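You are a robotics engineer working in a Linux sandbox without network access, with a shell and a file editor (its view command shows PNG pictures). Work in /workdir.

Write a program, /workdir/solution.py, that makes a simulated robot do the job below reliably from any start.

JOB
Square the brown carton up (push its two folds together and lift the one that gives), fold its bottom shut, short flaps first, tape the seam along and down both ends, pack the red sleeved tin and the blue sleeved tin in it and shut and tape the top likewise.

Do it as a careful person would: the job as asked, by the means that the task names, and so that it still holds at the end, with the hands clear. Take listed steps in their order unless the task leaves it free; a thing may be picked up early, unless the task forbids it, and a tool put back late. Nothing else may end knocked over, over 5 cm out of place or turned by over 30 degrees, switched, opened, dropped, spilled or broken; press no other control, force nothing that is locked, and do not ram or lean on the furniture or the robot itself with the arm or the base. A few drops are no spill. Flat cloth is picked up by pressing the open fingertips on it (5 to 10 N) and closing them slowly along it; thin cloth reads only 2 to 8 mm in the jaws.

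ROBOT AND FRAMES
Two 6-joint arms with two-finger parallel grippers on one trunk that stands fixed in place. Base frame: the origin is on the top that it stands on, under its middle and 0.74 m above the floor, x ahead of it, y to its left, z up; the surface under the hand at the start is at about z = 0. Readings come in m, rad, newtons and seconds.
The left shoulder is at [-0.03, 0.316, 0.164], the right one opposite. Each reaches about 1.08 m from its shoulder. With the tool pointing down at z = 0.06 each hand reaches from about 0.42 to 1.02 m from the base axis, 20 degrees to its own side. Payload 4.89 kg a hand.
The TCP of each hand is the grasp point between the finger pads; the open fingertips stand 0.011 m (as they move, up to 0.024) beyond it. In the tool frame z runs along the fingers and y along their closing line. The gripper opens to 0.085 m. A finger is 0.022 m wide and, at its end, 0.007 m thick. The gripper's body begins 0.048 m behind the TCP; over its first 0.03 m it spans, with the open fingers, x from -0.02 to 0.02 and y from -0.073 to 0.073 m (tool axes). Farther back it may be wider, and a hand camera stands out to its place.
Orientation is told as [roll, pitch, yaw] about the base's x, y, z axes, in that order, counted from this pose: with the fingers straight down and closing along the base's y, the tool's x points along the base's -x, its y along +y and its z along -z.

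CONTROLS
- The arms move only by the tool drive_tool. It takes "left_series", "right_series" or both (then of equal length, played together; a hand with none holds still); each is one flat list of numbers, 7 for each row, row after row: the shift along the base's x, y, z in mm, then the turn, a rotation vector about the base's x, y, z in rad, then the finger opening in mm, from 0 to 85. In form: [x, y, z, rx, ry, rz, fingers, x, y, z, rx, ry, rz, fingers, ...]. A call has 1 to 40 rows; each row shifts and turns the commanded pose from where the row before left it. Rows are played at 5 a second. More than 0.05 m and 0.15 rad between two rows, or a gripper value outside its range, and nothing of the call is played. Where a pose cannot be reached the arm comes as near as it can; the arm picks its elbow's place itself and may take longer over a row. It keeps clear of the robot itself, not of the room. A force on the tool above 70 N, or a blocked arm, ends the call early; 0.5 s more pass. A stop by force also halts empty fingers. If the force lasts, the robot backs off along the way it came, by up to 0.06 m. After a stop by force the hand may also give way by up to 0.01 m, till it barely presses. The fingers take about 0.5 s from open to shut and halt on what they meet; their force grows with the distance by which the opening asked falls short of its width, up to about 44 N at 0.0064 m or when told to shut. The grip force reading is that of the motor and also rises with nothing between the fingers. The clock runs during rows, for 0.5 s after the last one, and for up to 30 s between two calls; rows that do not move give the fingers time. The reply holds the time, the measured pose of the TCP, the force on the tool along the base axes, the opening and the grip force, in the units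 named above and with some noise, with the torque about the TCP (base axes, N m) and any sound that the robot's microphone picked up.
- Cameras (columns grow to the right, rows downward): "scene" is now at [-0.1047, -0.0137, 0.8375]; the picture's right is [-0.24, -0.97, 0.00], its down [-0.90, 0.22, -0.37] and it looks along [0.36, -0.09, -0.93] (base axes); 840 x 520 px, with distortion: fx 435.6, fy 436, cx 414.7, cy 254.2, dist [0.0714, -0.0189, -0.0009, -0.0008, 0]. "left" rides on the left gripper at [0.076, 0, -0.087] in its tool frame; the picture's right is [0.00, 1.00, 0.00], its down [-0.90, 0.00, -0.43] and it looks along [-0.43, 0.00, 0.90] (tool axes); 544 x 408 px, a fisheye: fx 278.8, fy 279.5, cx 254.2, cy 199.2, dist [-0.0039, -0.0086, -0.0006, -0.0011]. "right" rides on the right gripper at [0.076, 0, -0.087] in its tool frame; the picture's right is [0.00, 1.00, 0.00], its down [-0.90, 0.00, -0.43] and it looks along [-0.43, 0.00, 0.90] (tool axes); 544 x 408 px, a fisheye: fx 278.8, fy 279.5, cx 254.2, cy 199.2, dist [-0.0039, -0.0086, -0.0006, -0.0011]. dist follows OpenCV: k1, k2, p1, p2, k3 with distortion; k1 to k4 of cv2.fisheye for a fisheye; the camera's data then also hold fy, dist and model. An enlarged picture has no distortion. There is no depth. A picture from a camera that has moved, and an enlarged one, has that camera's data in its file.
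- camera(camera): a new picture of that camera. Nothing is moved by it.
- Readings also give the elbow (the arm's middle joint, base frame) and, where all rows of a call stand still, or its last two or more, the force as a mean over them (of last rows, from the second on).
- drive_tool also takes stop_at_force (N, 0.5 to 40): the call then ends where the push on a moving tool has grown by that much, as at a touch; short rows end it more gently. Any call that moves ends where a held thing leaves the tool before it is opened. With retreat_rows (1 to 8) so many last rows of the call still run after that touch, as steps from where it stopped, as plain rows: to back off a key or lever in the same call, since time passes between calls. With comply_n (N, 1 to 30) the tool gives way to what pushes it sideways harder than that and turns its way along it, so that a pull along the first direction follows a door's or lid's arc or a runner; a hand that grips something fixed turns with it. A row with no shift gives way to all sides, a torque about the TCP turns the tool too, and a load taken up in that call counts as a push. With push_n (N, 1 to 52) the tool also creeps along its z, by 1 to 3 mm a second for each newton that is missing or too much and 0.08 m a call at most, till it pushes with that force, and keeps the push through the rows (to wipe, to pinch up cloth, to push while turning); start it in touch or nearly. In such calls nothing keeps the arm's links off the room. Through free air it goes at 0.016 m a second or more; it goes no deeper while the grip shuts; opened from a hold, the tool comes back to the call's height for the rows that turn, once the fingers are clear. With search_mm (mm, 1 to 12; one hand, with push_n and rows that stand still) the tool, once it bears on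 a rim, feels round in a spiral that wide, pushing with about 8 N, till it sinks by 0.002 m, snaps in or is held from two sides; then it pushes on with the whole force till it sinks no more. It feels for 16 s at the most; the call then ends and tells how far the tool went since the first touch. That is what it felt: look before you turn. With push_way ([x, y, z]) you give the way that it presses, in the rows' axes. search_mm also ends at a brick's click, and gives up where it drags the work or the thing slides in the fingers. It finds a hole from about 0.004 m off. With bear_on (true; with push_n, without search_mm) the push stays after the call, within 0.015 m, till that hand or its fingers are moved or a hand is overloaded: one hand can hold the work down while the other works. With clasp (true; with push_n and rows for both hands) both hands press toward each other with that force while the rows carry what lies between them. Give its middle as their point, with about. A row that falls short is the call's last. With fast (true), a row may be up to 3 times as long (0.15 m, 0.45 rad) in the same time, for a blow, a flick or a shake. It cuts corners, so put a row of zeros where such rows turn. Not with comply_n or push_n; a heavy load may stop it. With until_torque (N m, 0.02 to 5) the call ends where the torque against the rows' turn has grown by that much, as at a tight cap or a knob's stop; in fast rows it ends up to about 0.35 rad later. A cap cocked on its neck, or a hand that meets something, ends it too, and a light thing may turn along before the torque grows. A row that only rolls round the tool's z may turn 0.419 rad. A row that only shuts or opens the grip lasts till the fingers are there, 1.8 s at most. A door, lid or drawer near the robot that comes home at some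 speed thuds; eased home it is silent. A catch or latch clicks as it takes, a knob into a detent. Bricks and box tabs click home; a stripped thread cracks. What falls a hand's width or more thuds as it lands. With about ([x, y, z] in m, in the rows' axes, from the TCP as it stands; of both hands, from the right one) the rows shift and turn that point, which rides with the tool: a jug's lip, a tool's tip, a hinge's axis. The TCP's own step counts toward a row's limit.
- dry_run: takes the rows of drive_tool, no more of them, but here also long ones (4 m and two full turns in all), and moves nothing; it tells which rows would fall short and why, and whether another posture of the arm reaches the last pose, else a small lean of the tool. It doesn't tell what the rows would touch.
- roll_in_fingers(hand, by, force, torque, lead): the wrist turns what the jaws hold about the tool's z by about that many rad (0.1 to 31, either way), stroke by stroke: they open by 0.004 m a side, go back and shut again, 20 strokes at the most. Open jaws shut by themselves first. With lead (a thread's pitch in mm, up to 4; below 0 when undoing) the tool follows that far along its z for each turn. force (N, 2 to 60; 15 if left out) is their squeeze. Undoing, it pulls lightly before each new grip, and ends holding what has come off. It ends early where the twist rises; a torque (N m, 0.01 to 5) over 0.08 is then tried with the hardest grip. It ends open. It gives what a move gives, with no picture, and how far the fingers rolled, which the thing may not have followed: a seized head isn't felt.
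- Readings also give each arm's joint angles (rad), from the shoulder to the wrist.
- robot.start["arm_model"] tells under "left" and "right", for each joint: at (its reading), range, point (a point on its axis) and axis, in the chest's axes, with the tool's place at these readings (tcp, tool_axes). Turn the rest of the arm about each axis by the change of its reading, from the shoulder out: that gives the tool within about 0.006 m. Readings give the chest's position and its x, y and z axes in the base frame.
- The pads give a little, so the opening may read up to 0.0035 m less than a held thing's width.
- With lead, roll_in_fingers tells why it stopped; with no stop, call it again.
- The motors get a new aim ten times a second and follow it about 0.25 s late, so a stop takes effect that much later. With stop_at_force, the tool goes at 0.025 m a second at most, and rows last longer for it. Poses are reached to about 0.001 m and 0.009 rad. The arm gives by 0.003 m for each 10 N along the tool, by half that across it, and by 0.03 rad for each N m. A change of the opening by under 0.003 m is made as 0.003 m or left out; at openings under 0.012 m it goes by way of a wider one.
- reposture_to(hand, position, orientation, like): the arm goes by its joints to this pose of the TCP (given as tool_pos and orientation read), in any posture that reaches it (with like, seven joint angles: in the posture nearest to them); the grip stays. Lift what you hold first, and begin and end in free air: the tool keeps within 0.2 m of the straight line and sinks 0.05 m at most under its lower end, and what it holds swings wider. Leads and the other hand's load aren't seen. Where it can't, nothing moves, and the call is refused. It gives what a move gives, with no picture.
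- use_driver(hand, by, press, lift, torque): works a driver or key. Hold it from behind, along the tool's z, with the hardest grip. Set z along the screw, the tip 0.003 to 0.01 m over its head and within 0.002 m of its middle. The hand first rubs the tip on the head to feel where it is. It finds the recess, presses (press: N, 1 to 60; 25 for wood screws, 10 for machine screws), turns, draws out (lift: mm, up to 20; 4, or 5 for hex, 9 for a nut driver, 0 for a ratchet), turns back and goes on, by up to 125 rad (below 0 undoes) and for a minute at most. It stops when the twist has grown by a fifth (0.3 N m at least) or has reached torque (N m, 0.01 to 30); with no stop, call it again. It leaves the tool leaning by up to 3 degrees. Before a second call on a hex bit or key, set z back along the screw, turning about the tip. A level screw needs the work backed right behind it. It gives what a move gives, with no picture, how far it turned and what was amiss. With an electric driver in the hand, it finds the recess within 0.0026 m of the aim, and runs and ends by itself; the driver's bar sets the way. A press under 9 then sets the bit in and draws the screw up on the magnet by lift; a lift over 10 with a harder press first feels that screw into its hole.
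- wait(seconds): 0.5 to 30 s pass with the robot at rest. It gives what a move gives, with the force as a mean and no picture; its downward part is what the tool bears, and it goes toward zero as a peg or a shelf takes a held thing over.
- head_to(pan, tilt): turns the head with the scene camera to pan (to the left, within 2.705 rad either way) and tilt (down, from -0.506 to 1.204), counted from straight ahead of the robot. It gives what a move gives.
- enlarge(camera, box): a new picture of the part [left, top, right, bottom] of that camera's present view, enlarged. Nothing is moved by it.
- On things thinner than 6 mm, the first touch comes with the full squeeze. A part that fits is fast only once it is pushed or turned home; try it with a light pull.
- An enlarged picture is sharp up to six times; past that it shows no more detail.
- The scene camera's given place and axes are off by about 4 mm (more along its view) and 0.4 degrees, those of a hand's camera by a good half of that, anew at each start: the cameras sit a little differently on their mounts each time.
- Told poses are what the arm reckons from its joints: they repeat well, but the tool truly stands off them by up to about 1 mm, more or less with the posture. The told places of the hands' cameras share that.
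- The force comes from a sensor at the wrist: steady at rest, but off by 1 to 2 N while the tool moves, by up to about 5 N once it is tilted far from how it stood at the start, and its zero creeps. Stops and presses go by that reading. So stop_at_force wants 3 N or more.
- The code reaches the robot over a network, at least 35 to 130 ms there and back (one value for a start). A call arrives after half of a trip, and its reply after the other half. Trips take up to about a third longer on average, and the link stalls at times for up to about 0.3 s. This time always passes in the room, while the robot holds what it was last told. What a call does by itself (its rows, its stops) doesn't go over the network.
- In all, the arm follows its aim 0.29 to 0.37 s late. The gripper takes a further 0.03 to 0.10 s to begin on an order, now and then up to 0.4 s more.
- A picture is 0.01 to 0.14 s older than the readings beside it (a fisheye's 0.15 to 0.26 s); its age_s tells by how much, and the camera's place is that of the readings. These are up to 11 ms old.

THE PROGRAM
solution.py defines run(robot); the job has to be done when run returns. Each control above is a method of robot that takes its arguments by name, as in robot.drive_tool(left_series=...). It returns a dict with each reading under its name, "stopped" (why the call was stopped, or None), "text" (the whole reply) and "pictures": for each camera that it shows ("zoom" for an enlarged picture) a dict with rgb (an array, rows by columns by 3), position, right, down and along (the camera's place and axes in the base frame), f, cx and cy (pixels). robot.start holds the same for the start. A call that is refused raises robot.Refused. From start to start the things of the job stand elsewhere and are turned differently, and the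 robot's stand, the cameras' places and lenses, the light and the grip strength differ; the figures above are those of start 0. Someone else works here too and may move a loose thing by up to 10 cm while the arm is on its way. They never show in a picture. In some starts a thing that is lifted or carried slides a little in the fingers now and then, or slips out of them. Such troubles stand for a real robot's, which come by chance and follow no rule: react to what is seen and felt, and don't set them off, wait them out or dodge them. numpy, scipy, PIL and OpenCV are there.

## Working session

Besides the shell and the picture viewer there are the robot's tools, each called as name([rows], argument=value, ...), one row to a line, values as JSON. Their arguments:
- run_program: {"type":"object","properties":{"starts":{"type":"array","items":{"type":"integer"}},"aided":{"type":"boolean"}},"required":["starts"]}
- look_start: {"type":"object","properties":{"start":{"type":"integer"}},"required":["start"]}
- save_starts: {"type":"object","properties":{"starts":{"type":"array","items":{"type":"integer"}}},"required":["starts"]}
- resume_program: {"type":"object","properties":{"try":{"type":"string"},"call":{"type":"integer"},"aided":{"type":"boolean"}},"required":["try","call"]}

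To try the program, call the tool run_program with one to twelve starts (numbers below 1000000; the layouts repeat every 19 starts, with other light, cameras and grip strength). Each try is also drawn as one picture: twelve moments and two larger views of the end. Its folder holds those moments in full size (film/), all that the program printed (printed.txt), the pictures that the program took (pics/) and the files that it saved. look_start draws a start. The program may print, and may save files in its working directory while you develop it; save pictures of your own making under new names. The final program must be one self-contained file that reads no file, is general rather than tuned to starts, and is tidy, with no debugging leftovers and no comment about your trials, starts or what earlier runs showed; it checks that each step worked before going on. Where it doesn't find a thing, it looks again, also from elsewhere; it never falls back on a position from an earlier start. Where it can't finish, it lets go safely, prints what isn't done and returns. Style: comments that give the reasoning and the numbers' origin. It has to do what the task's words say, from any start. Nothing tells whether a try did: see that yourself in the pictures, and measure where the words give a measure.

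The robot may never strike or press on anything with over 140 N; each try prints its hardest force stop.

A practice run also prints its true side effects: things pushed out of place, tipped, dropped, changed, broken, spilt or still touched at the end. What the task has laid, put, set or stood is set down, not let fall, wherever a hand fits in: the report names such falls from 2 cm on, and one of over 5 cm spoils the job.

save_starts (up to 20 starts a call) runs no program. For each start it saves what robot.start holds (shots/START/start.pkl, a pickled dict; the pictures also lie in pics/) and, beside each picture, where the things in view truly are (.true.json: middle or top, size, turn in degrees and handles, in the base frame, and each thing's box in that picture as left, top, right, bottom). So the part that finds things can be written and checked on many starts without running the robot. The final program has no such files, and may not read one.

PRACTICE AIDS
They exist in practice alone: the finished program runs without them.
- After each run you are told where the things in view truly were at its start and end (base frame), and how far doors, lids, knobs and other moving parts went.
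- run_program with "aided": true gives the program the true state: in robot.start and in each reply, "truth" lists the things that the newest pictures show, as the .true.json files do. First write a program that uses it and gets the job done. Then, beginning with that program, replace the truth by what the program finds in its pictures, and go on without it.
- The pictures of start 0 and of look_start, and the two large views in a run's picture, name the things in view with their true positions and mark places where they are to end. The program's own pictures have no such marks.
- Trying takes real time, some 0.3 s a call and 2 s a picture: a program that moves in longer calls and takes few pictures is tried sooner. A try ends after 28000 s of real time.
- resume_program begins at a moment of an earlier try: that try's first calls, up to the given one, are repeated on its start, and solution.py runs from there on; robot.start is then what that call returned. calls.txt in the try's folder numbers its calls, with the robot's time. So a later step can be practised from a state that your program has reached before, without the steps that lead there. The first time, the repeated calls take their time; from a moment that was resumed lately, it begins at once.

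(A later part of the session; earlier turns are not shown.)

```bash
cd /workdir; export OMP_NUM_THREADS=1; grep -n "def squaring_sites" -A 14 src/*.py | cut -c1-60 | head -3; python - <<'E'
exec(open('/tmp/ed1.py').read())
sub('e_job.py','''        sites = [on_table(*site) for site in product(sweep(0.18, 0.33, 0.015), sweep(-0.24, 0.14, 0.02), (-90, -83, -76, -68, -60, -100))]
        return np.array(sites)[self.floor_room(sites, footprint(FIXED_FOLD - 0.02, GIVING_FOLD + 0.02, FLAT_HALF_WIDTH), ["mounts"]) > 0.015]
''','''        sites = [on_table(*site) for site in product(sweep(0.18, 0.33, 0.015), sweep(-0.24, 0.14, 0.02), (-90, -83, -76, -68, -60, -100))]
        return np.array(sites)[self.floor_room(sites, CARTON_POINTS, ["mounts"]) > 0.005]
''')
sub('e_job.py','''        room = np.minimum(room, self.floor_room(ends, footprint(FIXED_FOLD - CLUTTER_HEIGHT, INNER[0], FLAT_HALF_WIDTH), ["mounts", "carton"]))
''','''        leaning_over = footprint(FIXED_FOLD - CLUTTER_HEIGHT, INNER[0], FLAT_HALF_WIDTH)   # what it covers when it is folded past square
        room = np.min([room, self.floor_room(ends, leaning_over, ["mounts", "carton"]),
                       self.floor_room([site for site, _ in candidates], CARTON_POINTS, ["mounts", "carton"]) + 0.003], 0)
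''')
E
time dev/kall.sh 6 5
```

```text
src/e_job.py:237:    def squaring_sites(self):
src/e_job.py-238-        sites = [on_table(*site) for site i
src/e_job.py-239-        return np.array(sites)[self.floor_r
5  OK sim 901 cpu 77 n21   W[0.36,-0.07,55.0] S[0.3,-0.12,-90.0,-0.08] T[0.31,-0.08,25.0]+1 gun[0.18,-0.2,135.0,False] 23s ['gunway32', 'gunway48', 'gunway0']  
6  OK sim 870 cpu 99 n20   W[0.3,-0.13,55.0] S[0.3,-0.13,-86.0,-0.13] T[0.31,-0.12,25.0]+1 gun[0.32,-0.48,-135.0,False] 25s ['gunway0'] {'e the carton': 5, 'e the bottom': 4, 'tape the top': 5} [('tape the bottom', ['tape', 'travel'], (-0.003, 'w2-Oupper', 'left'))]
real	1m39.870s
user	2m52.126s
sys	0m2.437s
```

```bash
cd /workdir; export OMP_NUM_THREADS=1; python dev/build.py dev; cp -r src /tmp/src_060
```

```text
(no output)
```

run_program(starts=[76,70], aided=true)

```text
start 76: the program ran to its end; ended at 1308 s after 575 calls; force stops 0; side effects: order tin blue was dropped, not set down; blue sleeved tin was let fall 7 cm into its place; picture: runs/060_start76/film.png
truly, at the start (base frame, m): brown carton middle [0.188, -0.232, 0.002], turned -116.0 degrees; red sleeved tin middle [0.139, 0.017, 0.021], turned -73.0 degrees; brown carton inside top [0.148, -0.212, 0.079], turned -116.0 degrees; blue sleeved tin middle [0.326, 0.025, 0.021], turned -56.0 degrees; round pie tin middle [0.565, 0.055, 0.023], turned -90.0 degrees; leaflet middle [0.551, -0.326, 0.133], turned -90.0 degrees; round pie tin middle [0.57, -0.65, 0.023], turned -90.0 degrees; red tape gun middle [0.21, -0.597, 0.029], turned -13.0 degrees; round pie tin middle [0.57, 0.18, 0.023], turned -90.0 degrees; brown carton back top flap middle [0.202, -0.405, 0.011], turned to 0.0 degrees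 (shut 90.0, open 0.0); end handle middle [0.375, 0.157, 0.009], turned -90.0 degrees; brown carton front top flap middle [0.268, -0.271, 0.002], turned to 0.0 degrees (shut 90.0, open 0.0); thumb nut middle [0.274, 0.145, 0.018], turned -90.0 degrees
truly, at the end (base frame, m): brown carton middle [0.258, 0.025, 0.052], turned 54.0 degrees; red sleeved tin middle [0.379, -0.018, 0.028], turned 144.0 degrees; brown carton inside top [0.32, -0.019, 0.008], turned 54.0 degrees; blue sleeved tin middle [0.471, 0.065, 0.026], turned 12.0 degrees; brown carton right top flap middle [0.38, 0.064, 0.137], turned to 0.9 degrees (shut 90.0, open 0.0); brown carton front top flap middle [0.258, 0.026, 0.141], turned to -0.2 degrees (shut 90.0, open 0.0); brown carton back top flap middle [0.384, -0.062, 0.141], turned to 0.9 degrees (shut 90.0, open 0.0); brown carton left top flap middle [0.262, -0.101, 0.137], turned to 0.0 degrees (shut 90.0, open 0.0); brown carton right wall middle [0.38, 0.064, 0.052], turned to 89.1 degrees (shut 90.0, open 0.0); brown carton back wall middle [0.384, -0.062, 0.052], turned to 90.9 degrees (shut 90.0, open 0.0); brown carton left wall middle [0.262, -0.101, 0.052], turned to 89.1 degrees (shut 90.0, open 0.0); brown carton right bottom flap middle [0.359, 0.033, 0.006], turned to 89.8 degrees (shut 90.0, open 0.0); thumb nut middle [0.274, 0.145, 0.018], turned -90.0 degrees; brown carton front bottom flap middle [0.289, 0.003, 0.002], turned to 90.1 degrees (shut 90.0, open 0.0); tack pin middle [0.274, 0.2, 0.025], turned -90.0 degrees; brown carton back bottom flap middle [0.353, -0.04, 0.002], turned to 90.0 degrees (shut 90.0, open 0.0)
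truly, parts that move: brown carton back top flap turns from 90 (shut) to 0 (open) degrees: 0 at the start, 0 to 2 on the way, 0.9 at the end; brown carton front top flap turns from 90 (shut) to 0 (open) degrees: 0 at the start, -0.3 to 0.7 on the way, -0.2 at the end; brown carton left bottom flap turns from 90 (shut) to 0 (open) degrees: 0 at the start, 0 to 117.3 on the way, 89.8 at the end; brown carton front bottom flap turns from 90 (shut) to 0 (open) degrees: 0 at the start, -1.5 to 90.3 on the way, 90.1 at the end; brown carton left wall turns from 90 (shut) to 0 (open) degrees: 2 at the start, 2 to 134.9 on the way, 89.1 at the end; brown carton back wall turns from 90 (shut) to 0 (open) degrees: 178 at the start, 45.1 to 178 on the way, 90.9 at the end; brown carton left top flap turns from 90 (shut) to 0 (open) degrees: 0 at the start, 0 to 0 on the way, 0 at the end; brown carton back bottom flap turns from 90 (shut) to 0 (open) degrees: 0 at the start, -1.5 to 90.3 on the way, 90 at the end
Letting go and looking again: the blue tin is not where it was.
Letting go and looking again: the blue tin is not where it was.
Letting go and looking again: the blue tin is not where it was.
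Letting go and looking again: the blue tin is not where it was.
Letting go and looking again: the blue tin is not where it was.
Letting go and looking again: the blue tin is not where it was.
Letting go and looking again: the blue tin is not where it was.
Letting go and looking again: the blue tin is not where it was.
Letting go and looking again: the blue tin is not where it was.
Letting go and looking again: the blue tin is not where it was.
Letting go and looking again: the blue tin is not where it was.
Letting go and looking again: the blue tin is not where it was.
Letting go and looking again: the blue tin is not where it was.
Letting go and looking again: the blue tin is not where it was.
Letting go and looking again: the blue tin is not where it was.
Letting go and looking again: the blue tin is not where it was.
Letting go and looking again: the blue tin is not where it was.
Letting go and looking again: a move was stopped (stopped in row 5 (left hand): the held thing left the tool; the commanded pose is now the measured one).
Letting go and looking again: could not find the blue tin.
Letting go and looking again: could not find the blue tin.
Letting go and looking again: could not find the blue tin.
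Letting go and looking again: could not find the blue tin.
GAVE UP in 9 pack the blue tin : the mishaps do not end [('accomplish', 2221), ('attempt', 2232)]
steps 7@282 8@370 9@453 real 1138

start 70: the program ran to its end; ended at 1048 s after 439 calls; force stops 0; side effects: order tin blue was dropped, not set down; blue sleeved tin was let fall 10 cm into its place; picture: runs/060_start70/film.png
truly, at the start (base frame, m): brown carton middle [0.281, -0.217, 0.002], turned -113.0 degrees; red sleeved tin middle [0.181, 0.02, 0.021], turned -172.0 degrees; brown carton inside top [0.24, -0.199, 0.079], turned -113.0 degrees; blue sleeved tin middle [0.428, 0.068, 0.021], turned 66.0 degrees; round pie tin middle [0.565, 0.055, 0.023], turned -90.0 degrees; leaflet middle [0.522, -0.263, 0.133], turned -98.0 degrees; round pie tin middle [0.57, 0.18, 0.023], turned -90.0 degrees; round pie tin middle [0.57, -0.65, 0.023], turned -90.0 degrees; end handle middle [0.375, 0.157, 0.009], turned -90.0 degrees; end handle middle [0.375, 0.232, 0.009], turned -90.0 degrees; thumb nut middle [0.274, 0.145, 0.018], turned -90.0 degrees; brown carton back top flap middle [0.305, -0.389, 0.011], turned to 0.0 degrees (shut 90.0, open 0.0)
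truly, at the end (base frame, m): brown carton middle [0.232, 0.012, 0.053], turned 54.0 degrees; red sleeved tin middle [0.35, -0.035, 0.028], turned 144.0 degrees; brown carton inside top [0.294, -0.033, 0.008], turned 54.0 degrees; blue sleeved tin middle [0.084, 0.004, 0.026], turned -5.0 degrees
truly, parts that move: brown carton back top flap turns from 90 (shut) to 0 (open) degrees: 0 at the start, -0.1 to 1.9 on the way, 1.3 at the end; brown carton left bottom flap turns from 90 (shut) to 0 (open) degrees: 0 at the start, 0 to 118.5 on the way, 89.8 at the end; brown carton front bottom flap turns from 90 (shut) to 0 (open) degrees: 0 at the start, 0 to 90.3 on the way, 90.2 at the end; brown carton left wall turns from 90 (shut) to 0 (open) degrees: 2 at the start, 2 to 135 on the way, 89.8 at the end; brown carton front top flap turns from 90 (shut) to 0 (open) degrees: 0 at the start, -0.2 to 1.1 on the way, -0 at the end; brown carton left top flap turns from 90 (shut) to 0 (open) degrees: 0 at the start, 0 to 0 on the way, -0 at the end; brown carton back wall turns from 90 (shut) to 0 (open) degrees: 178 at the start, 45 to 178 on the way, 90.2 at the end; brown carton back bottom flap turns from 90 (shut) to 0 (open) degrees: 0 at the start, 0 to 90.3 on the way, 89.9 at the end
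Letting go and looking again: a move was stopped (stopped in row 6 (left hand): the held thing left the tool; the commanded pose is now the measured one).
Letting go and looking again: the left arm has no room to work on the blue tin.
Letting go and looking again: the left arm has no room to work on the blue tin.
Letting go and looking again: the left arm has no room to work on the blue tin.
Letting go and looking again: the left arm has no room to work on the blue tin.
Letting go and looking again: the left arm has no room to work on the blue tin.
Letting go and looking again: the left arm has no room to work on the blue tin.
Letting go and looking again: the left arm has no room to work on the blue tin.
Letting go and looking again: the left arm has no room to work on the blue tin.
Letting go and looking again: the left arm has no room to work on the blue tin.
GAVE UP in 9 pack the blue tin : it did not work in 5 tries [('accomplish', 2219)]
steps 7@271 8@320 9@365 real 1001
```

```bash
cd /workdir; for r in 060_start76 060_start70; do echo == $r; grep -E '^(STEP|  )' runs/$r/log.txt | grep -vE 'roller|  find (gun|red|blue|carton)|rooms' | cut -c1-170 | awk '/STEP 8/{p=1} p' | head -40; done
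```

```text
== 060_start76
STEP 8 pack the red tin real 856
  again blue tin (478 115 89.7) 0.51 was (475 118 2.0) true (478 112 90.0)
  !!TROUBLE ('the blue tin is not where it was',) park_tins:1864 pick:1822
  find_box (304 -38 25.5) up1 [0, 0, 0, 0] a90 err(-2 2 0.5) 0.74
  again blue tin (475 118 1.7) 0.50 was (478 115 89.7) true (478 112 90.0)
  find_box (305 -38 26.2) up1 [0, 0, 0, 0] a90 err(-1 2 1.2) 0.74
  BOX (305 -39 24.3) up1 [3, 0, 0, 0] a90 err(-1 1 -0.7) 
  again blue tin (478 115 89.7) 0.51 was (475 118 1.7) true (478 112 90.0)
  !!TROUBLE ('the blue tin is not where it was',) park_tins:1864 pick:1822
  find_box (305 -38 26.3) up1 [3, 0, 0, 0] a90 err(-1 2 1.3) 0.73
  again blue tin (475 118 1.5) 0.50 was (478 115 89.7) true (478 112 90.0)
  find_box (305 -37 25.6) up1 [3, 0, 0, 0] a90 err(-1 3 0.6) 0.73
  BOX (305 -39 24.4) up1 [3, 0, 0, 0] a90 err(-1 1 -0.6) 
  again blue tin (478 115 89.6) 0.51 was (475 118 1.5) true (478 112 90.0)
  !!TROUBLE ('the blue tin is not where it was',) park_tins:1864 pick:1822
  find_box (307 -39 26.8) up1 [3, 0, 0, 0] a90 err(1 1 1.8) 0.73
  again blue tin (475 118 1.5) 0.50 was (478 115 89.6) true (478 112 90.0)
  find_box (308 -39 26.6) up1 [3, 0, 0, 0] a90 err(2 1 1.6) 0.73
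  BOX (305 -39 24.4) up1 [3, 0, 0, 0] a90 err(-1 1 -0.6) 
  again blue tin (478 115 89.7) 0.51 was (475 118 1.5) true (478 112 90.0)
  !!TROUBLE ('the blue tin is not where it was',) park_tins:1864 pick:1822
  find_box (307 -40 26.7) up1 [3, 0, 0, 0] a90 err(1 0 1.7) 0.73
  again blue tin (475 118 2.4) 0.50 was (478 115 89.7) true (478 112 90.0)
  find_box (306 -39 26.4) up1 [3, 0, 0, 0] a90 err(-0 1 1.4) 0.73
  BOX (305 -39 24.4) up1 [3, 0, 0, 0] a90 err(-1 1 -0.6) 
  again blue tin (478 115 89.8) 0.51 was (475 118 2.4) true (478 112 90.0)
  !!TROUBLE ('the blue tin is not where it was',) park_tins:1864 pick:1822
  find_box (306 -39 26.5) up1 [3, 0, 0, 0] a90 err(-0 1 1.5) 0.74
  again blue tin (475 118 1.4) 0.50 was (478 115 89.8) true (478 112 90.0)
  find_box (305 -39 26.6) up1 [3, 0, 0, 0] a90 err(-1 1 1.6) 0.73
  BOX (305 -39 24.3) up1 [3, 0, 0, 0] a90 err(-1 1 -0.7) 
  find_box (305 -37 25.6) up1 [3, 0, 0, 0] a90 err(-1 3 0.6) 0.63
  again blue tin (475 119 -0.0) 0.45 was (475 118 1.4) true (478 112 90.0)
  find_box (321 -14 57.5) up1 [3, 0, 0, 0] a90 err(1 4 2.5) 0.73
  BOX (317 -19 55.4) up1 [0, 0, 0, 0] a90 err(-3 -1 0.4) 
  find_box (318 -17 55.7) up1 [0, 0, 0, 0] a90 err(-2 1 0.7) 0.63
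  TINS IN {'red tin'} [('red ', [0.38, -0.018, 0.028], 144.0), ('blue', [0.478, 0.112, 0.021], 0.0)]
  again blue tin (475 119 -0.2) 0.44 was (475 119 -0.0) true (478 112 90.0)
  find_box (323 -18 56.0) up1 [0, 0, 0, 0] a90 err(2 1 2.0) 0.74
  BOX (320 -21 55.2) up1 [-3, 0, 0, 3] a90 err(-1 -2 1.2) 
== 060_start70
STEP 8 pack the red tin real 830
  find_box (257 -80 27.4) up1 [0, 0, 0, 0] a90 err(-1 -0 2.4) 0.62
  find_box (289 -33 55.1) up1 [0, 0, 0, 0] a90 err(-2 -1 0.1) 0.72
  BOX (288 -35 55.0) up1 [-3, 0, 0, 0] a90 err(-3 -3 0.0) 
  find_box (290 -34 54.9) up1 [-3, 0, 0, 0] a90 err(-1 -2 -0.1) 0.72
  BOX (288 -34 55.6) up1 [-3, 0, 0, 0] a90 err(-3 -2 0.6) 
  find_box (290 -32 56.0) up1 [-3, 0, 0, 0] a90 err(-1 -0 1.0) 0.62
  TINS IN {'red tin'} [('red ', [0.35, -0.035, 0.028], 144.0), ('blue', [0.055, 0.122, 0.021], 45.0)]
  find_box (295 -35 53.9) up1 [-3, 0, 0, 0] a90 err(1 -2 -0.1) 0.72
  BOX (291 -35 54.5) up1 [-3, 0, 3, 0] a90 err(-3 -2 0.5) 
STEP 9 pack the blue tin real 903
  !!TROUBLE ('a move was stopped (stopped in row 6 (left hand): the held thing left the tool; the commanded pose is now the measured one)',) pack:2171 travel:582 drive:51
  find_box (292 -34 53.8) up1 [-3, 0, 3, 0] a90 err(-2 -1 -0.2) 0.69
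  TINS IN {'red tin'} [('red ', [0.35, -0.035, 0.028], 144.0), ('blue', [0.084, 0.004, 0.026], -5.0)]
  find_box (293 -35 53.8) up1 [-3, 0, 3, 0] a90 err(-1 -2 -0.2) 0.71
  BOX (292 -35 54.3) up1 [-3, 0, 3, 0] a90 err(-2 -2 0.3) 
  !!TROUBLE ('the left arm has no room to work on the blue tin',) park_tins:1863 carrying:1407 choose:461
  find_box (293 -34 53.3) up1 [-3, 0, 3, 0] a90 err(-1 -1 -0.7) 0.71
  again blue tin (78 4 86.0) 0.47 was (81 4 81.0) true (84 4 85.0)
  find_box (292 -33 54.4) up1 [-3, 0, 3, 0] a90 err(-2 -0 0.4) 0.71
  BOX (292 -35 54.5) up1 [-3, 0, 3, 0] a90 err(-2 -2 0.5) 
  !!TROUBLE ('the left arm has no room to work on the blue tin',) park_tins:1863 carrying:1407 choose:461
  find_box (292 -33 54.5) up1 [-3, 0, 3, 0] a90 err(-2 -0 0.5) 0.71
  again blue tin (78 4 86.3) 0.47 was (78 4 86.0) true (84 4 85.0)
  find_box (294 -35 53.6) up1 [-3, 0, 3, 0] a90 err(-0 -2 -0.4) 0.72
  BOX (291 -36 53.6) up1 [-3, 0, 3, 0] a90 err(-3 -3 -0.4) 
  !!TROUBLE ('the left arm has no room to work on the blue tin',) park_tins:1863 carrying:1407 choose:461
  find_box (293 -34 53.3) up1 [-3, 0, 3, 0] a90 err(-1 -1 -0.7) 0.71
  again blue tin (78 4 86.0) 0.47 was (78 4 86.3) true (84 4 85.0)
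  find_box (293 -35 53.6) up1 [-3, 0, 3, 0] a90 err(-1 -2 -0.4) 0.71
  BOX (292 -36 54.5) up1 [-3, 0, 3, 0] a90 err(-2 -3 0.5) 
  !!TROUBLE ('the left arm has no room to work on the blue tin',) park_tins:1863 carrying:1407 choose:461
  find_box (293 -34 55.0) up1 [-3, 0, 3, 0] a90 err(-1 -1 1.0) 0.71
  again blue tin (78 4 86.3) 0.47 was (78 4 86.0) true (84 4 85.0)
  find_box (294 -35 53.6) up1 [-3, 0, 3, 0] a90 err(-0 -2 -0.4) 0.71
  BOX (291 -35 54.3) up1 [-3, 0, 3, 0] a90 err(-3 -2 0.3) 
  !!TROUBLE ('the left arm has no room to work on the blue tin',) park_tins:1863 carrying:1407 choose:461
  find_box (293 -35 53.8) up1 [-3, 0, 3, 0] a90 err(-1 -2 -0.2) 0.71
  again blue tin (78 4 86.0) 0.47 was (78 4 86.3) true (84 4 85.0)
  find_box (294 -35 53.6) up1 [-3, 0, 3, 0] a90 err(-0 -2 -0.4) 0.71
```

View /workdir/runs/060_start76/film.png

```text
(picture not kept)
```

```bash
cd /workdir; cat /tmp/r1.py | head -40; cat dev/spy.py | head -80; for r in 060_start76 060_start70; do grep -n "left the tool" runs/$r/log.txt | cut -c1-200; done
```

```text
import sys; sys.path.insert(0,'/workdir/dev'); sys.path.insert(0,'/tmp')
from see import *
from k1 import NAMES
def replies(r):
    out={}; f=open(r+'/replies.pkl','rb')
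    try:
        while 1: n,name,k=pickle.load(f); out[n]=(name,k)
    except EOFError: return out
def arms_of(k):
    A=[S.Arm('left'),S.Arm('right')]
    for a in A: a.read(k)
    return A
def gaps(k,blocks):
    o=[]
    for a in arms_of(k):
        b=a.balls(); d=np.min([S.block_distance(b[:,:3],*B) for B in blocks],0)-b[:,3]
        o+=[(round(d[S.BALL_PART==p].min()*1000),a.side[0]+'.'+NAMES[p]) for p in range(12)]
    return sorted(o)[:5]
if __name__=='__main__':
    R=replies('runs/058_start57'); print(R[127][1]['text'])
    L=[json.loads(l) for l in open('runs/058_start57/truth.jsonl')]
    l=[l for l in L if l['call']==125][0]; box=box_of(l['box'])
    for n in(126,127): print(gaps(R[n][1],box.walls()))
    print([t for t in l['truth'] if 'carton' in t['name']])
    A=arms_of(R[127][1]); print(A[1].tool, A[1].joints, A[1].body(A[1].joints,0,S.NO_LOAD)[1])
    print(S.inverse(box.ground())@A[1].tool,S.inverse(box.ground())@A[0].tool)
    l=[l for l in L if l['call']<86 and l['box']][-1]; box=box_of(l['box'])
    for n in(63,64,65,66,69):print(n,gaps(R[n][1],box.solid()))


# ---- dev: logging
import time as _time, json as _json, traceback as _tb, pickle as _pickle
np.set_printoptions(precision=4,suppress=True,linewidth=200)
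_LOG=open('log.txt','a',buffering=1)
def log(*a): print(*a,file=_LOG)
def _mm(f): p=table_place(f); return '(%.0f %.0f %.1f)'%(p[0]*1000,p[1]*1000,p[2])
REPLAY={}
class Spy:
    def __init__(s,robot): s.robot=robot; s.start=robot.start; s.Refused=robot.Refused; s.n=globals().get('CALL0',0); s.truth={}; s.cell=None; s.t=0; s.new={}; s.last={k:v for k,v in robot.start.items() if k!='pictures'}
    def __getattr__(s,name):
        def f(**kw):
            debug=kw.pop('debug',False)
            if s.n+1 in REPLAY:
                was,r=REPLAY[s.n+1]; assert was==name,(s.n+1,was,name)
            else: r=getattr(s.robot,name)(**kw)
            s.n+=1; s.t=r.get('time',s.t)
            keep={k:v for k,v in r.items() if k!='pictures' or (name in('camera','enlarge') and not debug and globals().get('KEEP',True))}
            with open('replies.pkl','ab') as g: _pickle.dump((s.n,name,keep),g)
            if 'left_tool_pos' in r: s.last={k:v for k,v in r.items() if k!='pictures'}
            if name in('camera','enlarge'): s.new={}
            for t in r.get('truth') or (): s.truth[t['name']]=t; s.new[t['name']]=t
            fr=[x for x in _tb.extract_stack() if x.name not in('_run_code','_run_module_as_main','run_path','_run_module_code','f','drive','play','run','<lambda>','w','<module>','accomplish','attempt','_press')][-2:]
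            o='%d %s t=%.0f'%(s.n,'/'.join('%s:%d'%(x.name,x.lineno) for x in fr),s.t)
            if name in('camera','enlarge'):
                with open('truth.jsonl','a') as g: g.write(_json.dumps({'call':s.n,'cam':kw['camera'] if name=='camera' else 'zoom','truth':r.get('truth'),'q':[a.joints.tolist() for a in s.cell.arms],'w':[float(a.width) for a in s.cell.arms],'corr':s.job.eyes.mount.tolist(),'box':None if s.job.box is None else _bx(s.job.box),'shapes':[_bx(b) for b in s.job.shapes],'by':[x.name for x in _tb.extract_stack()][-6:-1],'held':{k:(v[0],v[1].tolist()) for k,v in s.job.held.items()},'places':{n:p.tolist() for n,p in s.job.places.items()},'step':s.step})+'\n')
                log(o,name,kw['camera'])
            elif name in('drive_tool','wait'):
                for h in [k[:-7] for k in kw if k.endswith('series')] or ['left','right']:
                    o+=' |%s p%s F%s M%s w%.1f'%(h[0],np.round(np.array(r[h+'_tool_pos'])*1000).astype(int).tolist(),r[h+'_wrist_force'],r[h+'_wrist_torque'],r[h+'_grip_width']*1000)
                if r.get('heard'): o+=' H:'+str(r['heard'])[:60]
                if r['stopped']: o+=' STOP '+str(r['stopped'])[:90]
                if 'out of reach' in r['text']: o+=' REACH '+[l for l in r['text'].split('\n') if 'out of reach' in l][0][-110:]
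                log(o.replace(', ',','))
            return r
        return f
def _true(spy,name):
    n,d={'carton':('brown carton',0),'gun':('red tape gun',0),'red tin':('red sleeved tin',90),'blue tin':('blue sleeved tin',90)}[name]
    t=spy.new.get(n); return '-' if t is None else _mm(on_table(*t['centre'][:2],t['yaw']+d))
def _wrap(cls,name,show):
    g=getattr(cls,name)
    def w(*a,**k):
        r=g(*a,**k); show(r,*a); return r
    setattr(cls,name,w)
_find=find
def find(picture,name,near=None):
    r=_find(picture,name,near); log('  find',name,'-' if r[0] is None else _mm(r[0]),'%.2f'%r[1],'true',_true(SPY,name)); return r
def _bx(b): return [b.frame.tolist(),[int(x) for x in b.shut],[float(x) for x in b.folded],float(b.angle)]
def _ub(v): return Box(np.array(v[0]),tuple(v[1]),tuple(v[2]),v[3])
_wrap(Eyes,'flat_carton',lambda r,s,p: log('  carton',_mm(r),'true',_true(SPY,'carton')))
_fa=find_again
def find_again(picture,name,places):
    r=_fa(picture,name,places)
    if r[1]<0.5 or not is_near(r[0],places[name],0.005,3): log('  again',name,_mm(r[0]),'%.2f'%r[1],'was',_mm(places[name]),'true',_true(SPY,name))
    return r
def _showbox(b):
    T=SPY.new; f=b.frame; t=T.get('brown carton'); i=T.get('brown carton inside'); tr=None; ax=0 if abs(f[2,0])<0.5 else 1
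    if i is not None and abs(f[2,2])>0.9: tr=np.array(i['top'][:2]),i['yaw']
    elif t is not None: tr=(np.array(t['centre'])-turn(Z,wrapped(t['yaw']-heading(f[:3,ax]),90))@f[:3,:3]@[0,0.077,0])[:2],t['yaw']
    return '(%.0f %.0f %.1f) up%d %s a%.0f'%(f[0,3]*1000,f[1,3]*1000,heading(f[:3,ax]),b.upper_end,[round(x) for x in b.folded],b.angle)+('' if tr is None else ' err(%.0f %.0f %.1f)'%(*(f[:2,3]-tr[0])*1000,wrapped(heading(f[:3,ax])-tr[1],90)))
def _flaps(): return ' '.join('%s=%.0f'%(''.join(w[0] for w in k.split()[2:4]),t['now']) for k,t in sorted(SPY.new.items()) if 'now' in t and 'carton' in k)
_fb=find_box
def find_box(picture,shapes,c):
    r=_fb(picture,shapes,c); log('  find_box',_showbox(r[0]),'%.2f'%r[1]); return r
_wrap(Eyes,'box',lambda r,*a: log('  BOX',_showbox(r[0]),_flaps()))
_wrap(Eyes,'tins_in',lambda r,*a: log('  TINS IN',r,[(k[:4],t['centre'],t['yaw']) for k,t in SPY.new.items() if 'sleeved' in k]))
_wrap(Eyes,'grip_on_gun',lambda r,s,a,g: log('  GUN IN HAND roller off',(apply(g@inverse(r),ROLLER)-ROLLER)*1000,'pitch %.1f'%np.degrees(twist(r,g)[1])))
_st=shows_tape
def shows_tape(p,b,*e):
    r=_st(p,b,*e); log('  TAPE',e,r); return r
_w=Cell.press
def _press(s,arm,direction,*a):
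    _w(s,arm,direction,*a); j=SPY.job
    if len(arm.load): log('      roller',np.round(apply(inverse(j.box.ground())@s.left.tool@inverse(j.held['left'][1]),ROLLER)*1000,1),'F',np.round(j.box.ground()[:3,:3].T@(s.left.force-a[-1]),1))
Cell.press=_press
_b=Cell.begin
def _begin(c,*moves,**k): log('  rooms',[round(m.room*1000) for m in moves]); _b(c,*moves,**k)
Cell.begin=_begin
_init=Trouble.__init__
59:39 drag_carton:1935 t=110 |r p[280,-103,66] F[-0.3,0.2,-0.3] M[-0.06,-0.03,0.02] w85.3 STOP stopped in row 3 (right hand): the held thing left the tool; the commanded pose is now the
78:50 drag_carton:1935 t=134 |l p[281,-100,58] F[-0.2,0.0,-0.4] M[0.0,-0.03,-0.02] w85.3 STOP stopped in row 3 (left hand): the held thing left the tool; the commanded pose is now the 
98:62 drag_carton:1935 t=159 |l p[281,-100,62] F[-0.3,0.0,-0.7] M[0.0,-0.05,-0.01] w85.3 STOP stopped in row 3 (left hand): the held thing left the tool; the commanded pose is now the 
393:247 tape:2145 t=646 |r p[349,19,247] F[-0.8,-0.6,-1.2] M[-0.04,-0.01,0.02] w64.5 STOP stopped in row 3 (right hand): the held thing left the tool; the commanded pose is now the
767:471 pack:2171/travel:582 t=1166 |l p[523,14,245] F[0.7,0.7,0.0] M[-0.1,0.11,-0.05] w0.0 STOP stopped in row 5 (left hand): the held thing left the tool; the commanded pose is now the 
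768:  !!TROUBLE ('a move was stopped (stopped in row 5 (left hand): the held thing left the tool; the commanded pose is now the measured one)',) pack:2171 travel:582 drive:515
55:40 drag_carton:1935 t=107 |l p[231,-78,58] F[0.1,0.4,-0.2] M[-0.04,0.02,-0.01] w85.1 STOP stopped in row 3 (left hand): the held thing left the tool; the commanded pose is now the 
245:175 tape:2145 t=483 |r p[321,6,247] F[-1.0,-0.1,0.0] M[0.0,-0.12,-0.01] w65.1 STOP stopped in row 3 (right hand): the held thing left the tool; the commanded pose is now the
276:198 tape:2160 t=541 |r p[245,-100,246] F[0.9,-0.5,1.5] M[-0.07,0.26,0.07] w65.1 STOP stopped in row 3 (right hand): the held thing left the tool; the commanded pose is now the
329:236 tape:2145 t=638 |r p[321,7,247] F[-2.1,-0.3,-0.5] M[-0.01,-0.21,-0.02] w65.1 STOP stopped in row 3 (right hand): the held thing left the tool; the commanded pose is now the
359:258 tape:2160 t=695 |r p[246,-100,251] F[0.8,-0.9,1.2] M[-0.02,0.22,0.08] w65.1 STOP stopped in row 4 (right hand): the held thing left the tool; the commanded pose is now the
514:373 pack:2171/travel:582 t=976 |l p[117,63,242] F[0.0,2.0,0.5] M[-0.22,0.03,-0.07] w0.0 STOP stopped in row 6 (left hand): the held thing left the tool; the commanded pose is now the 
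515:  !!TROUBLE ('a move was stopped (stopped in row 6 (left hand): the held thing left the tool; the commanded pose is now the measured one)',) pack:2171 travel:582 drive:515
```

```bash
cd /workdir; python - <<'E'
import sys; sys.path.insert(0,'/tmp')
from r1 import *
for r,n in(('runs/060_start76',471),('runs/060_start70',373)):
    R=replies(r); print(r)
    for k in range(n-5,n+3):
        name,d=R[k]
        if 'left_tool_pos' in d: print(k,name,d['time'],np.round(d['left_tool_pos'],4),np.round(d['left_orientation'],2),d['left_wrist_force'],d['left_wrist_torque'],d['left_grip_width'],d['left_grip_force'],d.get('heard'),[(t['centre'],t['yaw'],t['size']) for t in d.get('truth') or () if 'blue' in t['name']])
    print(R[n][1]['text'][:300])
E
grep -n "" runs/060_start76/calls.txt | sed -n 468,473p | cut -c1-700; grep -h "grip_force\|" /dev/null; grep -E "pack:|pick:|lift:" runs/060_start70/log.txt | cut -c1-150 | tail -24
```

```text
runs/060_start76
467 drive_tool 1157.5 [0.478 0.109 0.094] [-0.   -0.18 -1.58] [-0.3, 0.6, 0.5] [-0.08, -0.04, 0.03] 0.0853 0.1 None [([0.478, 0.112, 0.021], 0.0, [0.057, 0.117, 0.042])]
468 drive_tool 1160.3 [0.478 0.099 0.044] [-0.   -0.18 -1.58] [0.4, 0.4, 0.6] [-0.04, 0.06, 0.0] 0.0853 0.2 None [([0.478, 0.112, 0.021], 0.0, [0.057, 0.117, 0.042])]
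469 drive_tool 1162.4 [0.478 0.099 0.045] [-0.   -0.18 -1.58] [-0.6, 0.8, 3.7] [-0.19, -0.02, 0.04] 0.0572 40.6 None [([0.478, 0.112, 0.021], 0.0, [0.057, 0.117, 0.042])]
470 drive_tool 1164.0 [0.477 0.1   0.094] [-0.   -0.18 -1.58] [0.1, 0.6, -0.9] [-0.08, 0.03, -0.02] 0.0572 40.8 None [([0.477, 0.113, 0.07], 0.0, [0.057, 0.117, 0.042])]
471 drive_tool 1165.9 [0.523 0.014 0.245] [ 0.19 -0.36 -1.76] [0.7, 0.7, 0.0] [-0.1, 0.11, -0.05] 0.0 33.1 None [([0.471, 0.065, 0.026], 12.0, [0.057, 0.117, 0.042])]
472 drive_tool 1167.8 [0.523 0.014 0.245] [ 0.19 -0.36 -1.76] [0.4, 1.1, -0.3] [-0.16, 0.06, -0.05] 0.0161 0.1 None [([0.471, 0.065, 0.026], 12.0, [0.057, 0.117, 0.042])]
473 drive_tool 1169.4 [0.523 0.014 0.245] [ 0.19 -0.36 -1.76] [0.5, 1.2, -0.6] [-0.19, 0.07, -0.06] 0.0161 0.0 None [([0.471, 0.065, 0.026], 12.0, [0.057, 0.117, 0.042])]
time: 1165.9
left_tool_pos: [0.5233, 0.0137, 0.2448]
left_orientation: [0.187, -0.356, -1.763]
left_wrist_force: [0.7, 0.7, 0.0]
left_wrist_torque: [-0.1, 0.11, -0.05]
left_grip_width: 0.0
left_grip_force: 33.1
left_joint angles: [0.377, 0.14, 0.0, 1.803, 2.203, 1.264, -1.311]
left_elbow: [0.1119, 0
runs/060_start70
369 drive_tool 968.6 [0.058 0.119 0.093] [-0.   -0.17 -0.8 ] [-0.1, 0.4, 0.7] [-0.02, 0.01, 0.01] 0.0851 0.2 None [([0.055, 0.122, 0.021], 45.0, [0.057, 0.117, 0.042])]
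370 drive_tool 971.4 [0.064 0.112 0.043] [-0.   -0.17 -0.8 ] [0.3, 0.2, 0.4] [0.0, 0.05, 0.01] 0.0851 0.0 None [([0.055, 0.122, 0.021], 45.0, [0.057, 0.117, 0.042])]
371 drive_tool 973.1 [0.064 0.112 0.044] [-0.   -0.18 -0.8 ] [0.5, 0.1, 0.7] [-0.03, 0.07, 0.01] 0.0572 33.4 None [([0.055, 0.122, 0.021], 45.0, [0.057, 0.117, 0.042])]
372 drive_tool 974.6 [0.064 0.112 0.093] [-0.   -0.18 -0.8 ] [-0.1, 0.3, -0.4] [-0.02, -0.01, 0.0] 0.0572 33.5 None [([0.054, 0.122, 0.071], 45.0, [0.057, 0.117, 0.042])]
373 drive_tool 976.5 [0.117 0.063 0.241] [ 0.14 -0.38 -1.16] [0.0, 2.0, 0.5] [-0.22, 0.03, -0.07] 0.0 25.6 None [([0.084, 0.004, 0.026], -5.0, [0.057, 0.117, 0.042])]
374 drive_tool 978.2 [0.117 0.063 0.241] [ 0.14 -0.38 -1.16] [0.3, 2.0, 0.2] [-0.24, 0.06, -0.09] 0.0161 0.1 None [([0.084, 0.004, 0.026], -5.0, [0.057, 0.117, 0.042])]
375 drive_tool 980.0 [0.117 0.063 0.241] [ 0.14 -0.38 -1.16] [0.2, 2.0, 0.5] [-0.21, 0.06, -0.08] 0.0161 0.0 None [([0.084, 0.004, 0.026], -5.0, [0.057, 0.117, 0.042])]
time: 976.5
left_tool_pos: [0.1169, 0.0627, 0.2415]
left_orientation: [0.141, -0.379, -1.159]
left_wrist_force: [0.0, 2.0, 0.5]
left_wrist_torque: [-0.22, 0.03, -0.07]
left_grip_width: 0.0
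left_grip_force: 25.6
left_joint angles: [1.124, -0.527, 0.0, 2.367, 2.225, 1.698, -0.033]
left_elbow: [-0.0391
468:468 1160.3 s drive_tool
469:469 1162.4 s drive_tool
470:470 1164.0 s drive_tool
471:471 1165.9 s drive_tool
472:472 1167.8 s drive_tool
473:473 1169.4 s drive_tool
335 move_gun:1871/pick:1824 t=890 |r p[164,-605,78] F[-1.4,-1.3,-0.8] M[0.16,-0.13,-0.11] w49.9
336 move_gun:1871/pick:1825 t=893 |r p[147,-598,32] F[-1.2,-0.5,-0.8] M[0.06,-0.12,-0.08] w49.9
337 pick:1826/grip:519 t=895 |r p[147,-598,32] F[-1.3,0.1,0.1] M[0.06,-0.11,-0.02] w22.0
347 pack:2170/pick:1824 t=918 |l p[-26,226,93] F[0.1,-0.3,0.0] M[0.03,0.04,0.04] w85.1
348 pack:2170/pick:1825 t=921 |l p[-20,231,43] F[0.1,-0.5,0.4] M[0.08,0.02,0.04] w85.1
349 pick:1826/grip:519 t=922 |l p[-20,231,44] F[0.0,-0.8,1.1] M[0.13,-0.04,0.04] w57.2
350 pack:2170/lift:1834 t=924 |l p[-20,232,93] F[0.2,-0.4,-1.1] M[0.07,0.01,0.01] w57.2
351 pack:2171/travel:582 t=928 |l p[308,-5,251] F[0.3,-0.2,-0.7] M[0.05,0.05,0.03] w57.2
353 pack:2173 t=938 |l p[328,-1,99] F[-0.1,0.3,-0.5] M[0.0,0.0,0.02] w57.2
354 pack:2174/lower:536 t=941 |l p[328,-2,56] F[0.0,0.7,-0.5] M[-0.08,0.01,0.02] w57.2
356 pack:2176 t=944 |l p[328,-2,98] F[0.0,0.1,-0.7] M[0.02,0.0,0.0] w65.1
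357 pack:2178/grip:519 t=946 |l p[328,-2,98] F[0.0,0.2,-0.7] M[-0.01,-0.01,0.02] w0.0
358 pack:2179 t=952 |l p[316,-10,54] F[-0.5,0.4,-0.1] M[-0.02,0.03,0.01] w0.0
359 pack:2180 t=955 |l p[308,-5,250] F[0.4,-0.2,-0.4] M[0.05,0.08,0.02] w0.0
369 pack:2170/pick:1824 t=969 |l p[58,119,94] F[-0.1,0.4,0.7] M[-0.02,0.01,0.01] w85.1
370 pack:2170/pick:1825 t=971 |l p[64,112,44] F[0.3,0.2,0.4] M[0.0,0.05,0.01] w85.1
371 pick:1826/grip:519 t=973 |l p[64,112,44] F[0.5,0.1,0.7] M[-0.03,0.07,0.01] w57.2
372 pack:2170/lift:1834 t=975 |l p[64,112,94] F[-0.1,0.3,-0.4] M[-0.02,-0.01,0.0] w57.2
373 pack:2171/travel:582 t=976 |l p[117,63,242] F[0.0,2.0,0.5] M[-0.22,0.03,-0.07] w0.0 STOP stopped in row 6 (left hand): the held thing left the too
  !!TROUBLE ('a move was stopped (stopped in row 6 (left hand): the held thing left the tool; the commanded pose is now the measured one)',) pack:2171
  !!TROUBLE ('the left arm has no room to work on the blue tin',) pack:2170 pick:1817 choose:461
  !!TROUBLE ('the left arm has no room to work on the blue tin',) pack:2170 pick:1817 choose:461
  !!TROUBLE ('the left arm has no room to work on the blue tin',) pack:2170 pick:1817 choose:461
  !!TROUBLE ('the left arm has no room to work on the blue tin',) pack:2170 pick:1817 choose:461
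```

```bash
cd /workdir; sed -n 1,270p src/d_see.py
```

```text
# ---------------------------------------------------------------------------------------- pictures

# Colours are handled as logarithms of red, green and blue. Differences of these do not change with
# the light's strength or cast. Each vector below weighs them into one quality.
LIGHT = np.array([1, 1, 1]) / 3
RED = np.array([1, -1.7, 0.7])      # about 1 more on sleeve and gun than on wood, card or tape
BLUE = np.array([-1, 0, 1])         # about 1.5 more on the blue sleeve, 0.5 more on anything grey
CONTRAST = np.array([LIGHT, [3, -3, 0], [0, -3, 3]])   # hue counts thrice, as it varies little in wood


class Picture:
    """A camera's picture. The balls `hiding` mask the robot's own parts; `mount` is the camera's true pose in its told one."""

    def __init__(self, data, hiding, mount=np.eye(4)):
        camera = pose(data["position"], np.column_stack([data["right"], data["down"], data["along"]])) @ mount
        self.position, self.rotation = camera[:3, 3], camera[:3, :3]
        self.focal, self.centre = np.array([data["f"], data.get("fy", data["f"])]), np.array([data["cx"], data["cy"]])
        self.model, self.distortion = data.get("model"), data.get("dist")
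        self.image = np.dstack([np.log(data["rgb"].astype(np.float32) + 8), np.ones(data["rgb"].shape[:2], np.float32)])
        self.blurred = {}
        self.hide(hiding)

    def project(self, points):
        x, y, z = np.moveaxis(((points - self.position) @ self.rotation).astype(np.float32), -1, 0)
        if self.model == "fisheye":
            radius = np.hypot(x, y) + 1e-9
            angle = np.arctan2(radius, z)
            scale = angle * np.polyval([*self.distortion[3::-1], 1], angle ** 2) / radius
            x, y = x * scale, y * scale
        else:
            x, y = (np.clip(v / np.maximum(z, 0.01), -1.5, 1.5) for v in (x, y))
            if self.model:
                k1, k2, p1, p2, k3 = map(float, self.distortion)
                square = x * x + y * y
                scale = 1 + square * (k1 + square * (k2 + square * k3))
                x, y = (x * scale + 2 * p1 * x * y + p2 * (square + 2 * x * x),
                        y * scale + 2 * p2 * x * y + p1 * (square + 2 * y * y))
        return (np.stack([x, y], -1) * self.focal + self.centre).astype(np.float32)

    def hide(self, balls):
        """Mark what lies behind these balls as not seen."""
        seen = self.image[..., 3].copy()
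        for *centre, radius in balls:
            sight = centre - self.position
            if sight @ self.rotation[:, 2] > radius:
                across = axes(sight, self.rotation[:, 0])
                rim = [centre + radius * across @ [cos(angle), sin(angle), 0] for angle in range(0, 360, 30)]
                cv2.fillConvexPoly(seen, np.rint(self.project(np.array(rim))).astype(np.int32), 0)
        self.image, self.blurred = np.dstack([self.image[..., :3], seen]), {}

    def sample(self, points, blur):
        """The colours at these points, smoothed over `blur` metres there, and how far each is seen (0 to 1)."""
        pixels = self.project(points).reshape(-1, 2)
        sigma = max(0.5, round(2 * blur * self.focal[0] / norm(points.reshape(-1, 3)[0] - self.position)) / 2)
        if sigma not in self.blurred:
            self.blurred[sigma] = cv2.GaussianBlur(self.image, (0, 0), sigma)
        rows = np.resize(pixels, (len(pixels) // 1000 + 1, 1000, 2))   # remap takes no very long rows
        values = cv2.remap(self.blurred[sigma], rows, None, cv2.INTER_LINEAR).reshape(-1, 4)[:len(pixels)]
        values = values.reshape(points.shape[:-1] + (4,))
        return values[..., :3], values[..., 3]


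def step_of(colour, strength):
    """An edge with about this much more of a colour on its inside."""
    return lambda inside, on, outside: (inside - outside) @ colour / strength


def any_step(inside, on, outside):
    return norm((inside - outside) @ CONTRAST.T) / 0.3


def dark_line(strength):
    return lambda inside, on, outside: (np.minimum(inside @ LIGHT, outside @ LIGHT) - on @ LIGHT) / strength


def any_edge(*colours):
    return np.maximum(any_step(*colours), dark_line(0.3)(*colours))


PIECE = 4   # samples to a piece of an edge; they are averaged first, which evens out wood grain and noise
UNSEEN = 0.33   # what a piece out of sight scores: more than a missing one, less than one that is met


def straight(a, b, outward, pieces):
    """An edge from a to b as sample points, and the direction across it."""
    share = ((np.arange(pieces * PIECE) + 0.5) / (pieces * PIECE)).reshape(pieces, PIECE, 1)
    points = np.array(a) * (1 - share) + np.array(b) * share
    return points, outward + 0 * points


def circle(middle, radius, pieces):
    angles = np.linspace(0, 360, pieces * PIECE, endpoint=False).reshape(pieces, PIECE, 1)
    outward = X * cos(angles) + Y * sin(angles)
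    return middle + radius * outward, outward


def joined(*edges):
    return tuple(np.concatenate(part) for part in zip(*edges))


class Outline:
    """The edges by which a thing is known, in groups that each have their own look."""

    def __init__(self, *groups, possible=lambda frames: True):
        self.groups, self.pieces = groups, sum(len(points) for _, (points, _) in groups)
        self.possible = possible   # tells the poses where the thing can be at all

    def score(self, picture, frames, width, groups=None):
        """How well the edges are met (0 to 1) at each of the poses, probing `width` metres to either side."""
        total, count = np.zeros(len(frames)), 0
        for look, (points, outward) in self.groups[:groups]:
            probes = np.stack([points - width * outward, points, points + width * outward])
            for first in range(0, len(frames), 2000):
                colours, seen = picture.sample(apply(frames[first:first + 2000], probes.reshape(-1, 3)), width / 2)
                strength = np.maximum(look(*np.moveaxis(colours.reshape(-1, *probes.shape).mean(3), 1, 0)), 0)
                is_seen = seen.reshape(-1, *probes.shape[:3]).min((1, 3)) > 0.95
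                total[first:first + 2000] += np.where(is_seen, strength / (strength + 0.4), UNSEEN).sum(1)
            count += len(points)
        return total / count * self.possible(frames)

    def refine(self, picture, frame, width, reach=(0, 0), plane=np.eye(4)):
        """The best pose near one, moving along a plane, and its score. First all within `reach` (metres, degrees) are tried."""
        size = max(norm(points[..., :2]).max() for _, (points, _) in self.groups)
        finest = max(0.0015, 1.6 * norm(frame[:3, 3] - picture.position) / picture.focal[0])   # some pixels wide

        def best_of(shifts, turns, probe):
            steps = np.array(list(product(shifts, shifts, turns)))
            frames = plane @ shifted(inverse(plane) @ frame, steps)
            scores = self.score(picture, frames, probe) - 1e-4 * norm(steps / (np.abs(steps).max(0) + 1e-9))
            return frames[scores.argmax()], scores.max(), not steps[scores.argmax()].any()

        frame = best_of(sweep(-reach[0], reach[0], width), sweep(-reach[1], reach[1], np.degrees(width / size)), width)[0]
        for probe in np.geomspace(width, finest / 4, 6):
            for _ in range(6):
                steps = np.array([-0.4, 0, 0.4]) * probe
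                frame, score, stays = best_of(steps, np.degrees(steps / size), max(probe, finest))
                if stays:
                    break
        return frame, score

    def search(self, picture, points, pivots, yaws, width):
        """The best pose, and its score, of all that have one of the thing's `pivots` at one of the points."""
        if not len(points):
            return None, 0
        frames = np.array([placed(np.array(pivot), 0 * Z, turn(Z, yaw)) for pivot, yaw in product(pivots, yaws)])
        frames = np.repeat(frames[None], len(points), 0)
        frames[..., :3, 3] += points[:, None]
        frames = frames.reshape(-1, 4, 4)
        frames = frames[np.argsort(-self.score(picture, frames, width, groups=1))[:3000]]
        frames, found = frames[np.argsort(-self.score(picture, frames, width))], []
        while len(frames) and len(found) < 4:
            found.append(self.refine(picture, frames[0], width))
            frames = frames[np.abs(frames - frames[0]).max((1, 2)) > 0.06]
        return max(found, key=lambda result: result[1])


def tin_outline(colour):
    """The sleeve is 71 mm long. Of each side's upper and lower edge, one borders the colour, whichever way it is seen."""
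    length, width, height, sleeve = *TIN[:2], 2 * TIN[2], 0.0355
    return Outline(
        (step_of(colour, 1), joined(*[straight([s * sleeve, -width, height], [s * sleeve, width, height], s * X, 3) for s in (1, -1)])),
        (step_of(colour, 1), joined(*[straight([-sleeve, s * width, z], [sleeve, s * width, z], s * Y, 3) for s in (1, -1) for z in (0, height)])),
        (any_step, joined(*[straight([s * length, -width, height], [s * length, width, height], s * X, 2) for s in (1, -1)],
                          *[straight([e * sleeve, s * width, height], [e * length, s * width, height], s * Y, 1) for s in (1, -1) for e in (1, -1)])))


HUB = np.array([0.033, 0.0095, 0.054])
SLIT = np.array([0.052, 0.0875, 0.01])   # the middle of one slit between the flat carton's upper flaps


def gun_outline():
    """The red hub and handle, the roll's rim and the roller's black end."""
    return Outline(
        (step_of(RED, 0.7), circle(HUB, 0.037, 10)),
        (step_of(RED, 0.7), joined(*[straight([-0.148, HANDLE_LINE + s * 0.0105, z], [-0.035, HANDLE_LINE + s * 0.0105, z], s * Y, 4)
                                     for s in (1, -1) for z in (0.014, 0.044)],
                                   *[straight([x, HANDLE_LINE - 0.007, 0.042], [x, HANDLE_LINE + 0.007, 0.042], s * X, 2)
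                                     for x, s in ((-0.153, -1), (-0.025, 1))])),
        (any_step, circle(HUB, 0.053, 10)),
        (step_of(-LIGHT, 0.7), circle(ROLLER * (X + Y) + Z * HUB[2], ROLLER_RADIUS, 4)))


def carton_outline():
    """The flat carton's slits, rim and creases. The slits lie off its middle, which tells the two folds apart."""
    rim, crease, left, right = FLAT_HALF_WIDTH + 0.001, INNER[2], FIXED_FOLD + 0.003, GIVING_FOLD
    return Outline(
        (dark_line(0.4), joined(*[straight([SLIT[0], s * (crease + 0.003), SLIT[2]], [SLIT[0], s * (rim - 0.003), SLIT[2]], X, 3) for s in (1, -1)])),
        (any_step, joined(*[straight([left, s * rim, 0.007], [SLIT[0], s * rim, 0.011], s * Y, 4) for s in (1, -1)],
                          *[straight([SLIT[0], s * rim, 0.013], [right, s * rim, 0.012], s * Y, 5) for s in (1, -1)],
                          straight([left, -rim, 0.007], [left, rim, 0.007], -X, 7), straight([right, -rim, 0.012], [right, rim, 0.012], X, 7))),
        (dark_line(0.05), joined(*[straight([left, s * crease, 0.008], [right, s * crease, 0.014], Y, 4) for s in (1, -1)])))


def box_outline(box, picture, clutter=None):
    """The box's edges that its own walls and flaps do not hide in a picture. Clutter has edges everywhere, but the box cannot be in it."""
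    def possible(frames):
        return clutter is None or map_value(clutter, apply(frames, (OUTER - 0.025) * list(product((1, 0, -1), repeat=3)))).all(-1)

    plates, edges = box.plates()
    points, along = joined(*[straight(a, b, b - a, round(norm(b - a) / 0.035)) for a, b in edges])
    sight = unit(apply(inverse(box.frame), picture.position) - points)
    hidden = np.zeros(len(points), bool)
    for corner, *sides in plates:
        normal = np.cross(*sides)
        distance = (corner - points) @ normal / (sight @ normal + 1e-12)
        shares = (points + distance[..., None] * sight - corner) @ np.transpose([side / (side @ side) for side in sides])
        hidden |= ((distance > 0.008) & (np.abs(shares - 0.5) < 0.495).all(-1)).any(1)
    return Outline((any_edge, (points[~hidden], unit(np.cross(along, sight))[~hidden])), possible=possible)


def fit_box(picture, box, reach=(0, 0), clutter=None):
    """The box at the best pose within `reach` (metres, degrees) of where it is thought to be, and its score."""
    for width in max(0.006, reach[0] / 14), 0.003:   # what it hides of itself changes as it is moved
        frame, score = box_outline(box, picture, clutter).refine(picture, box.frame, width, reach)
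        box, reach = box.but(frame=frame), (0, 0)
    return box, score


def best_fit(picture, shapes, *search):
    return max((fit_box(picture, shape, *search) for shape in shapes), key=lambda result: result[1])


def find_box(picture, shapes, clutter):
    """The best of the shapes that the box may have, and its score. Unless one shows plainly in place, 12 cm around are searched."""
    near = best_fit(picture, shapes, (0.018, 7))
    far = near if near[1] > BOX_PLAIN else best_fit(picture, shapes, (0.12, 35), clutter)
    return far if far[1] > near[1] + 0.05 else near


def best_shape(picture, shape_at, expected, angles):
    """The shape at that angle which meets most edges. It takes a whole piece more to overrule what is expected."""
    def merit(angle):
        box = shape_at(angle)
        outline = box_outline(box, picture)
        return (outline.score(picture, box.frame[None], 0.003)[0] - 0.5) * outline.pieces - np.clip(abs(angle - expected) / 12, 0, 1) ** 2

    return shape_at(max(angles, key=merit))


def fit_shape(picture, box):
    """The lying box with its walls, or the standing one with its upper flaps, at the angles that they show."""
    if not box.upper_end and not box.shut:
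        return best_shape(picture, lambda angle: box.but(angle=angle), box.angle, box.angle + sweep(-8, 8, 1))
    for k in (2, 3, 0, 1) if box.upper_end and box.upper_end not in box.flat_ends else ():
        if k > 1 or max(box.folded[2:]) < 30:   # folded long flaps hide the short ones
            box = best_shape(picture, lambda angle: box.but(folded=box.folded[:k] + (angle,) + box.folded[k + 1:]), box.folded[k], range(-15, 79, 3))
    return box


def shows_tape(picture, box, *stretches):
    """Whether tape lies all along these stretches of the standing box: the seam (0) and the end walls (-1, 1)."""
    for end in stretches:
        if end:
            line = [[end * OUTER[0], 0, box.top() - depth] for depth in sweep(0.008, 0.04, 0.004)]
        else:
            line = [[along, 0, box.top()] for along in sweep(-0.09, 0.09, 0.01)]
        colours, seen = picture.sample(apply(box.ground(), np.array(line) + np.array([[0 * Y], [0.045 * Y], [-0.045 * Y]])), 0.002)
        bare = (colours[1:].mean(0) - colours[0]) @ BLUE < 0.2   # the card beside it is bluer by about 0.5
        if (bare & (seen.min(0) > 0.95)).mean() > 0.25:
            return False
    return True


# The leaflets are A3 sheets on stands that lean back. Their frame is at the middle of the lower edge.
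LEAFLET_HALF_WIDTH, LEAFLET_LENGTH, LEAFLET_SLOPE = 0.21, 0.297, X * sin(27) + Z * cos(27)


def leaflet_outline():
    foot = Y * LEAFLET_HALF_WIDTH
    return Outline(
```

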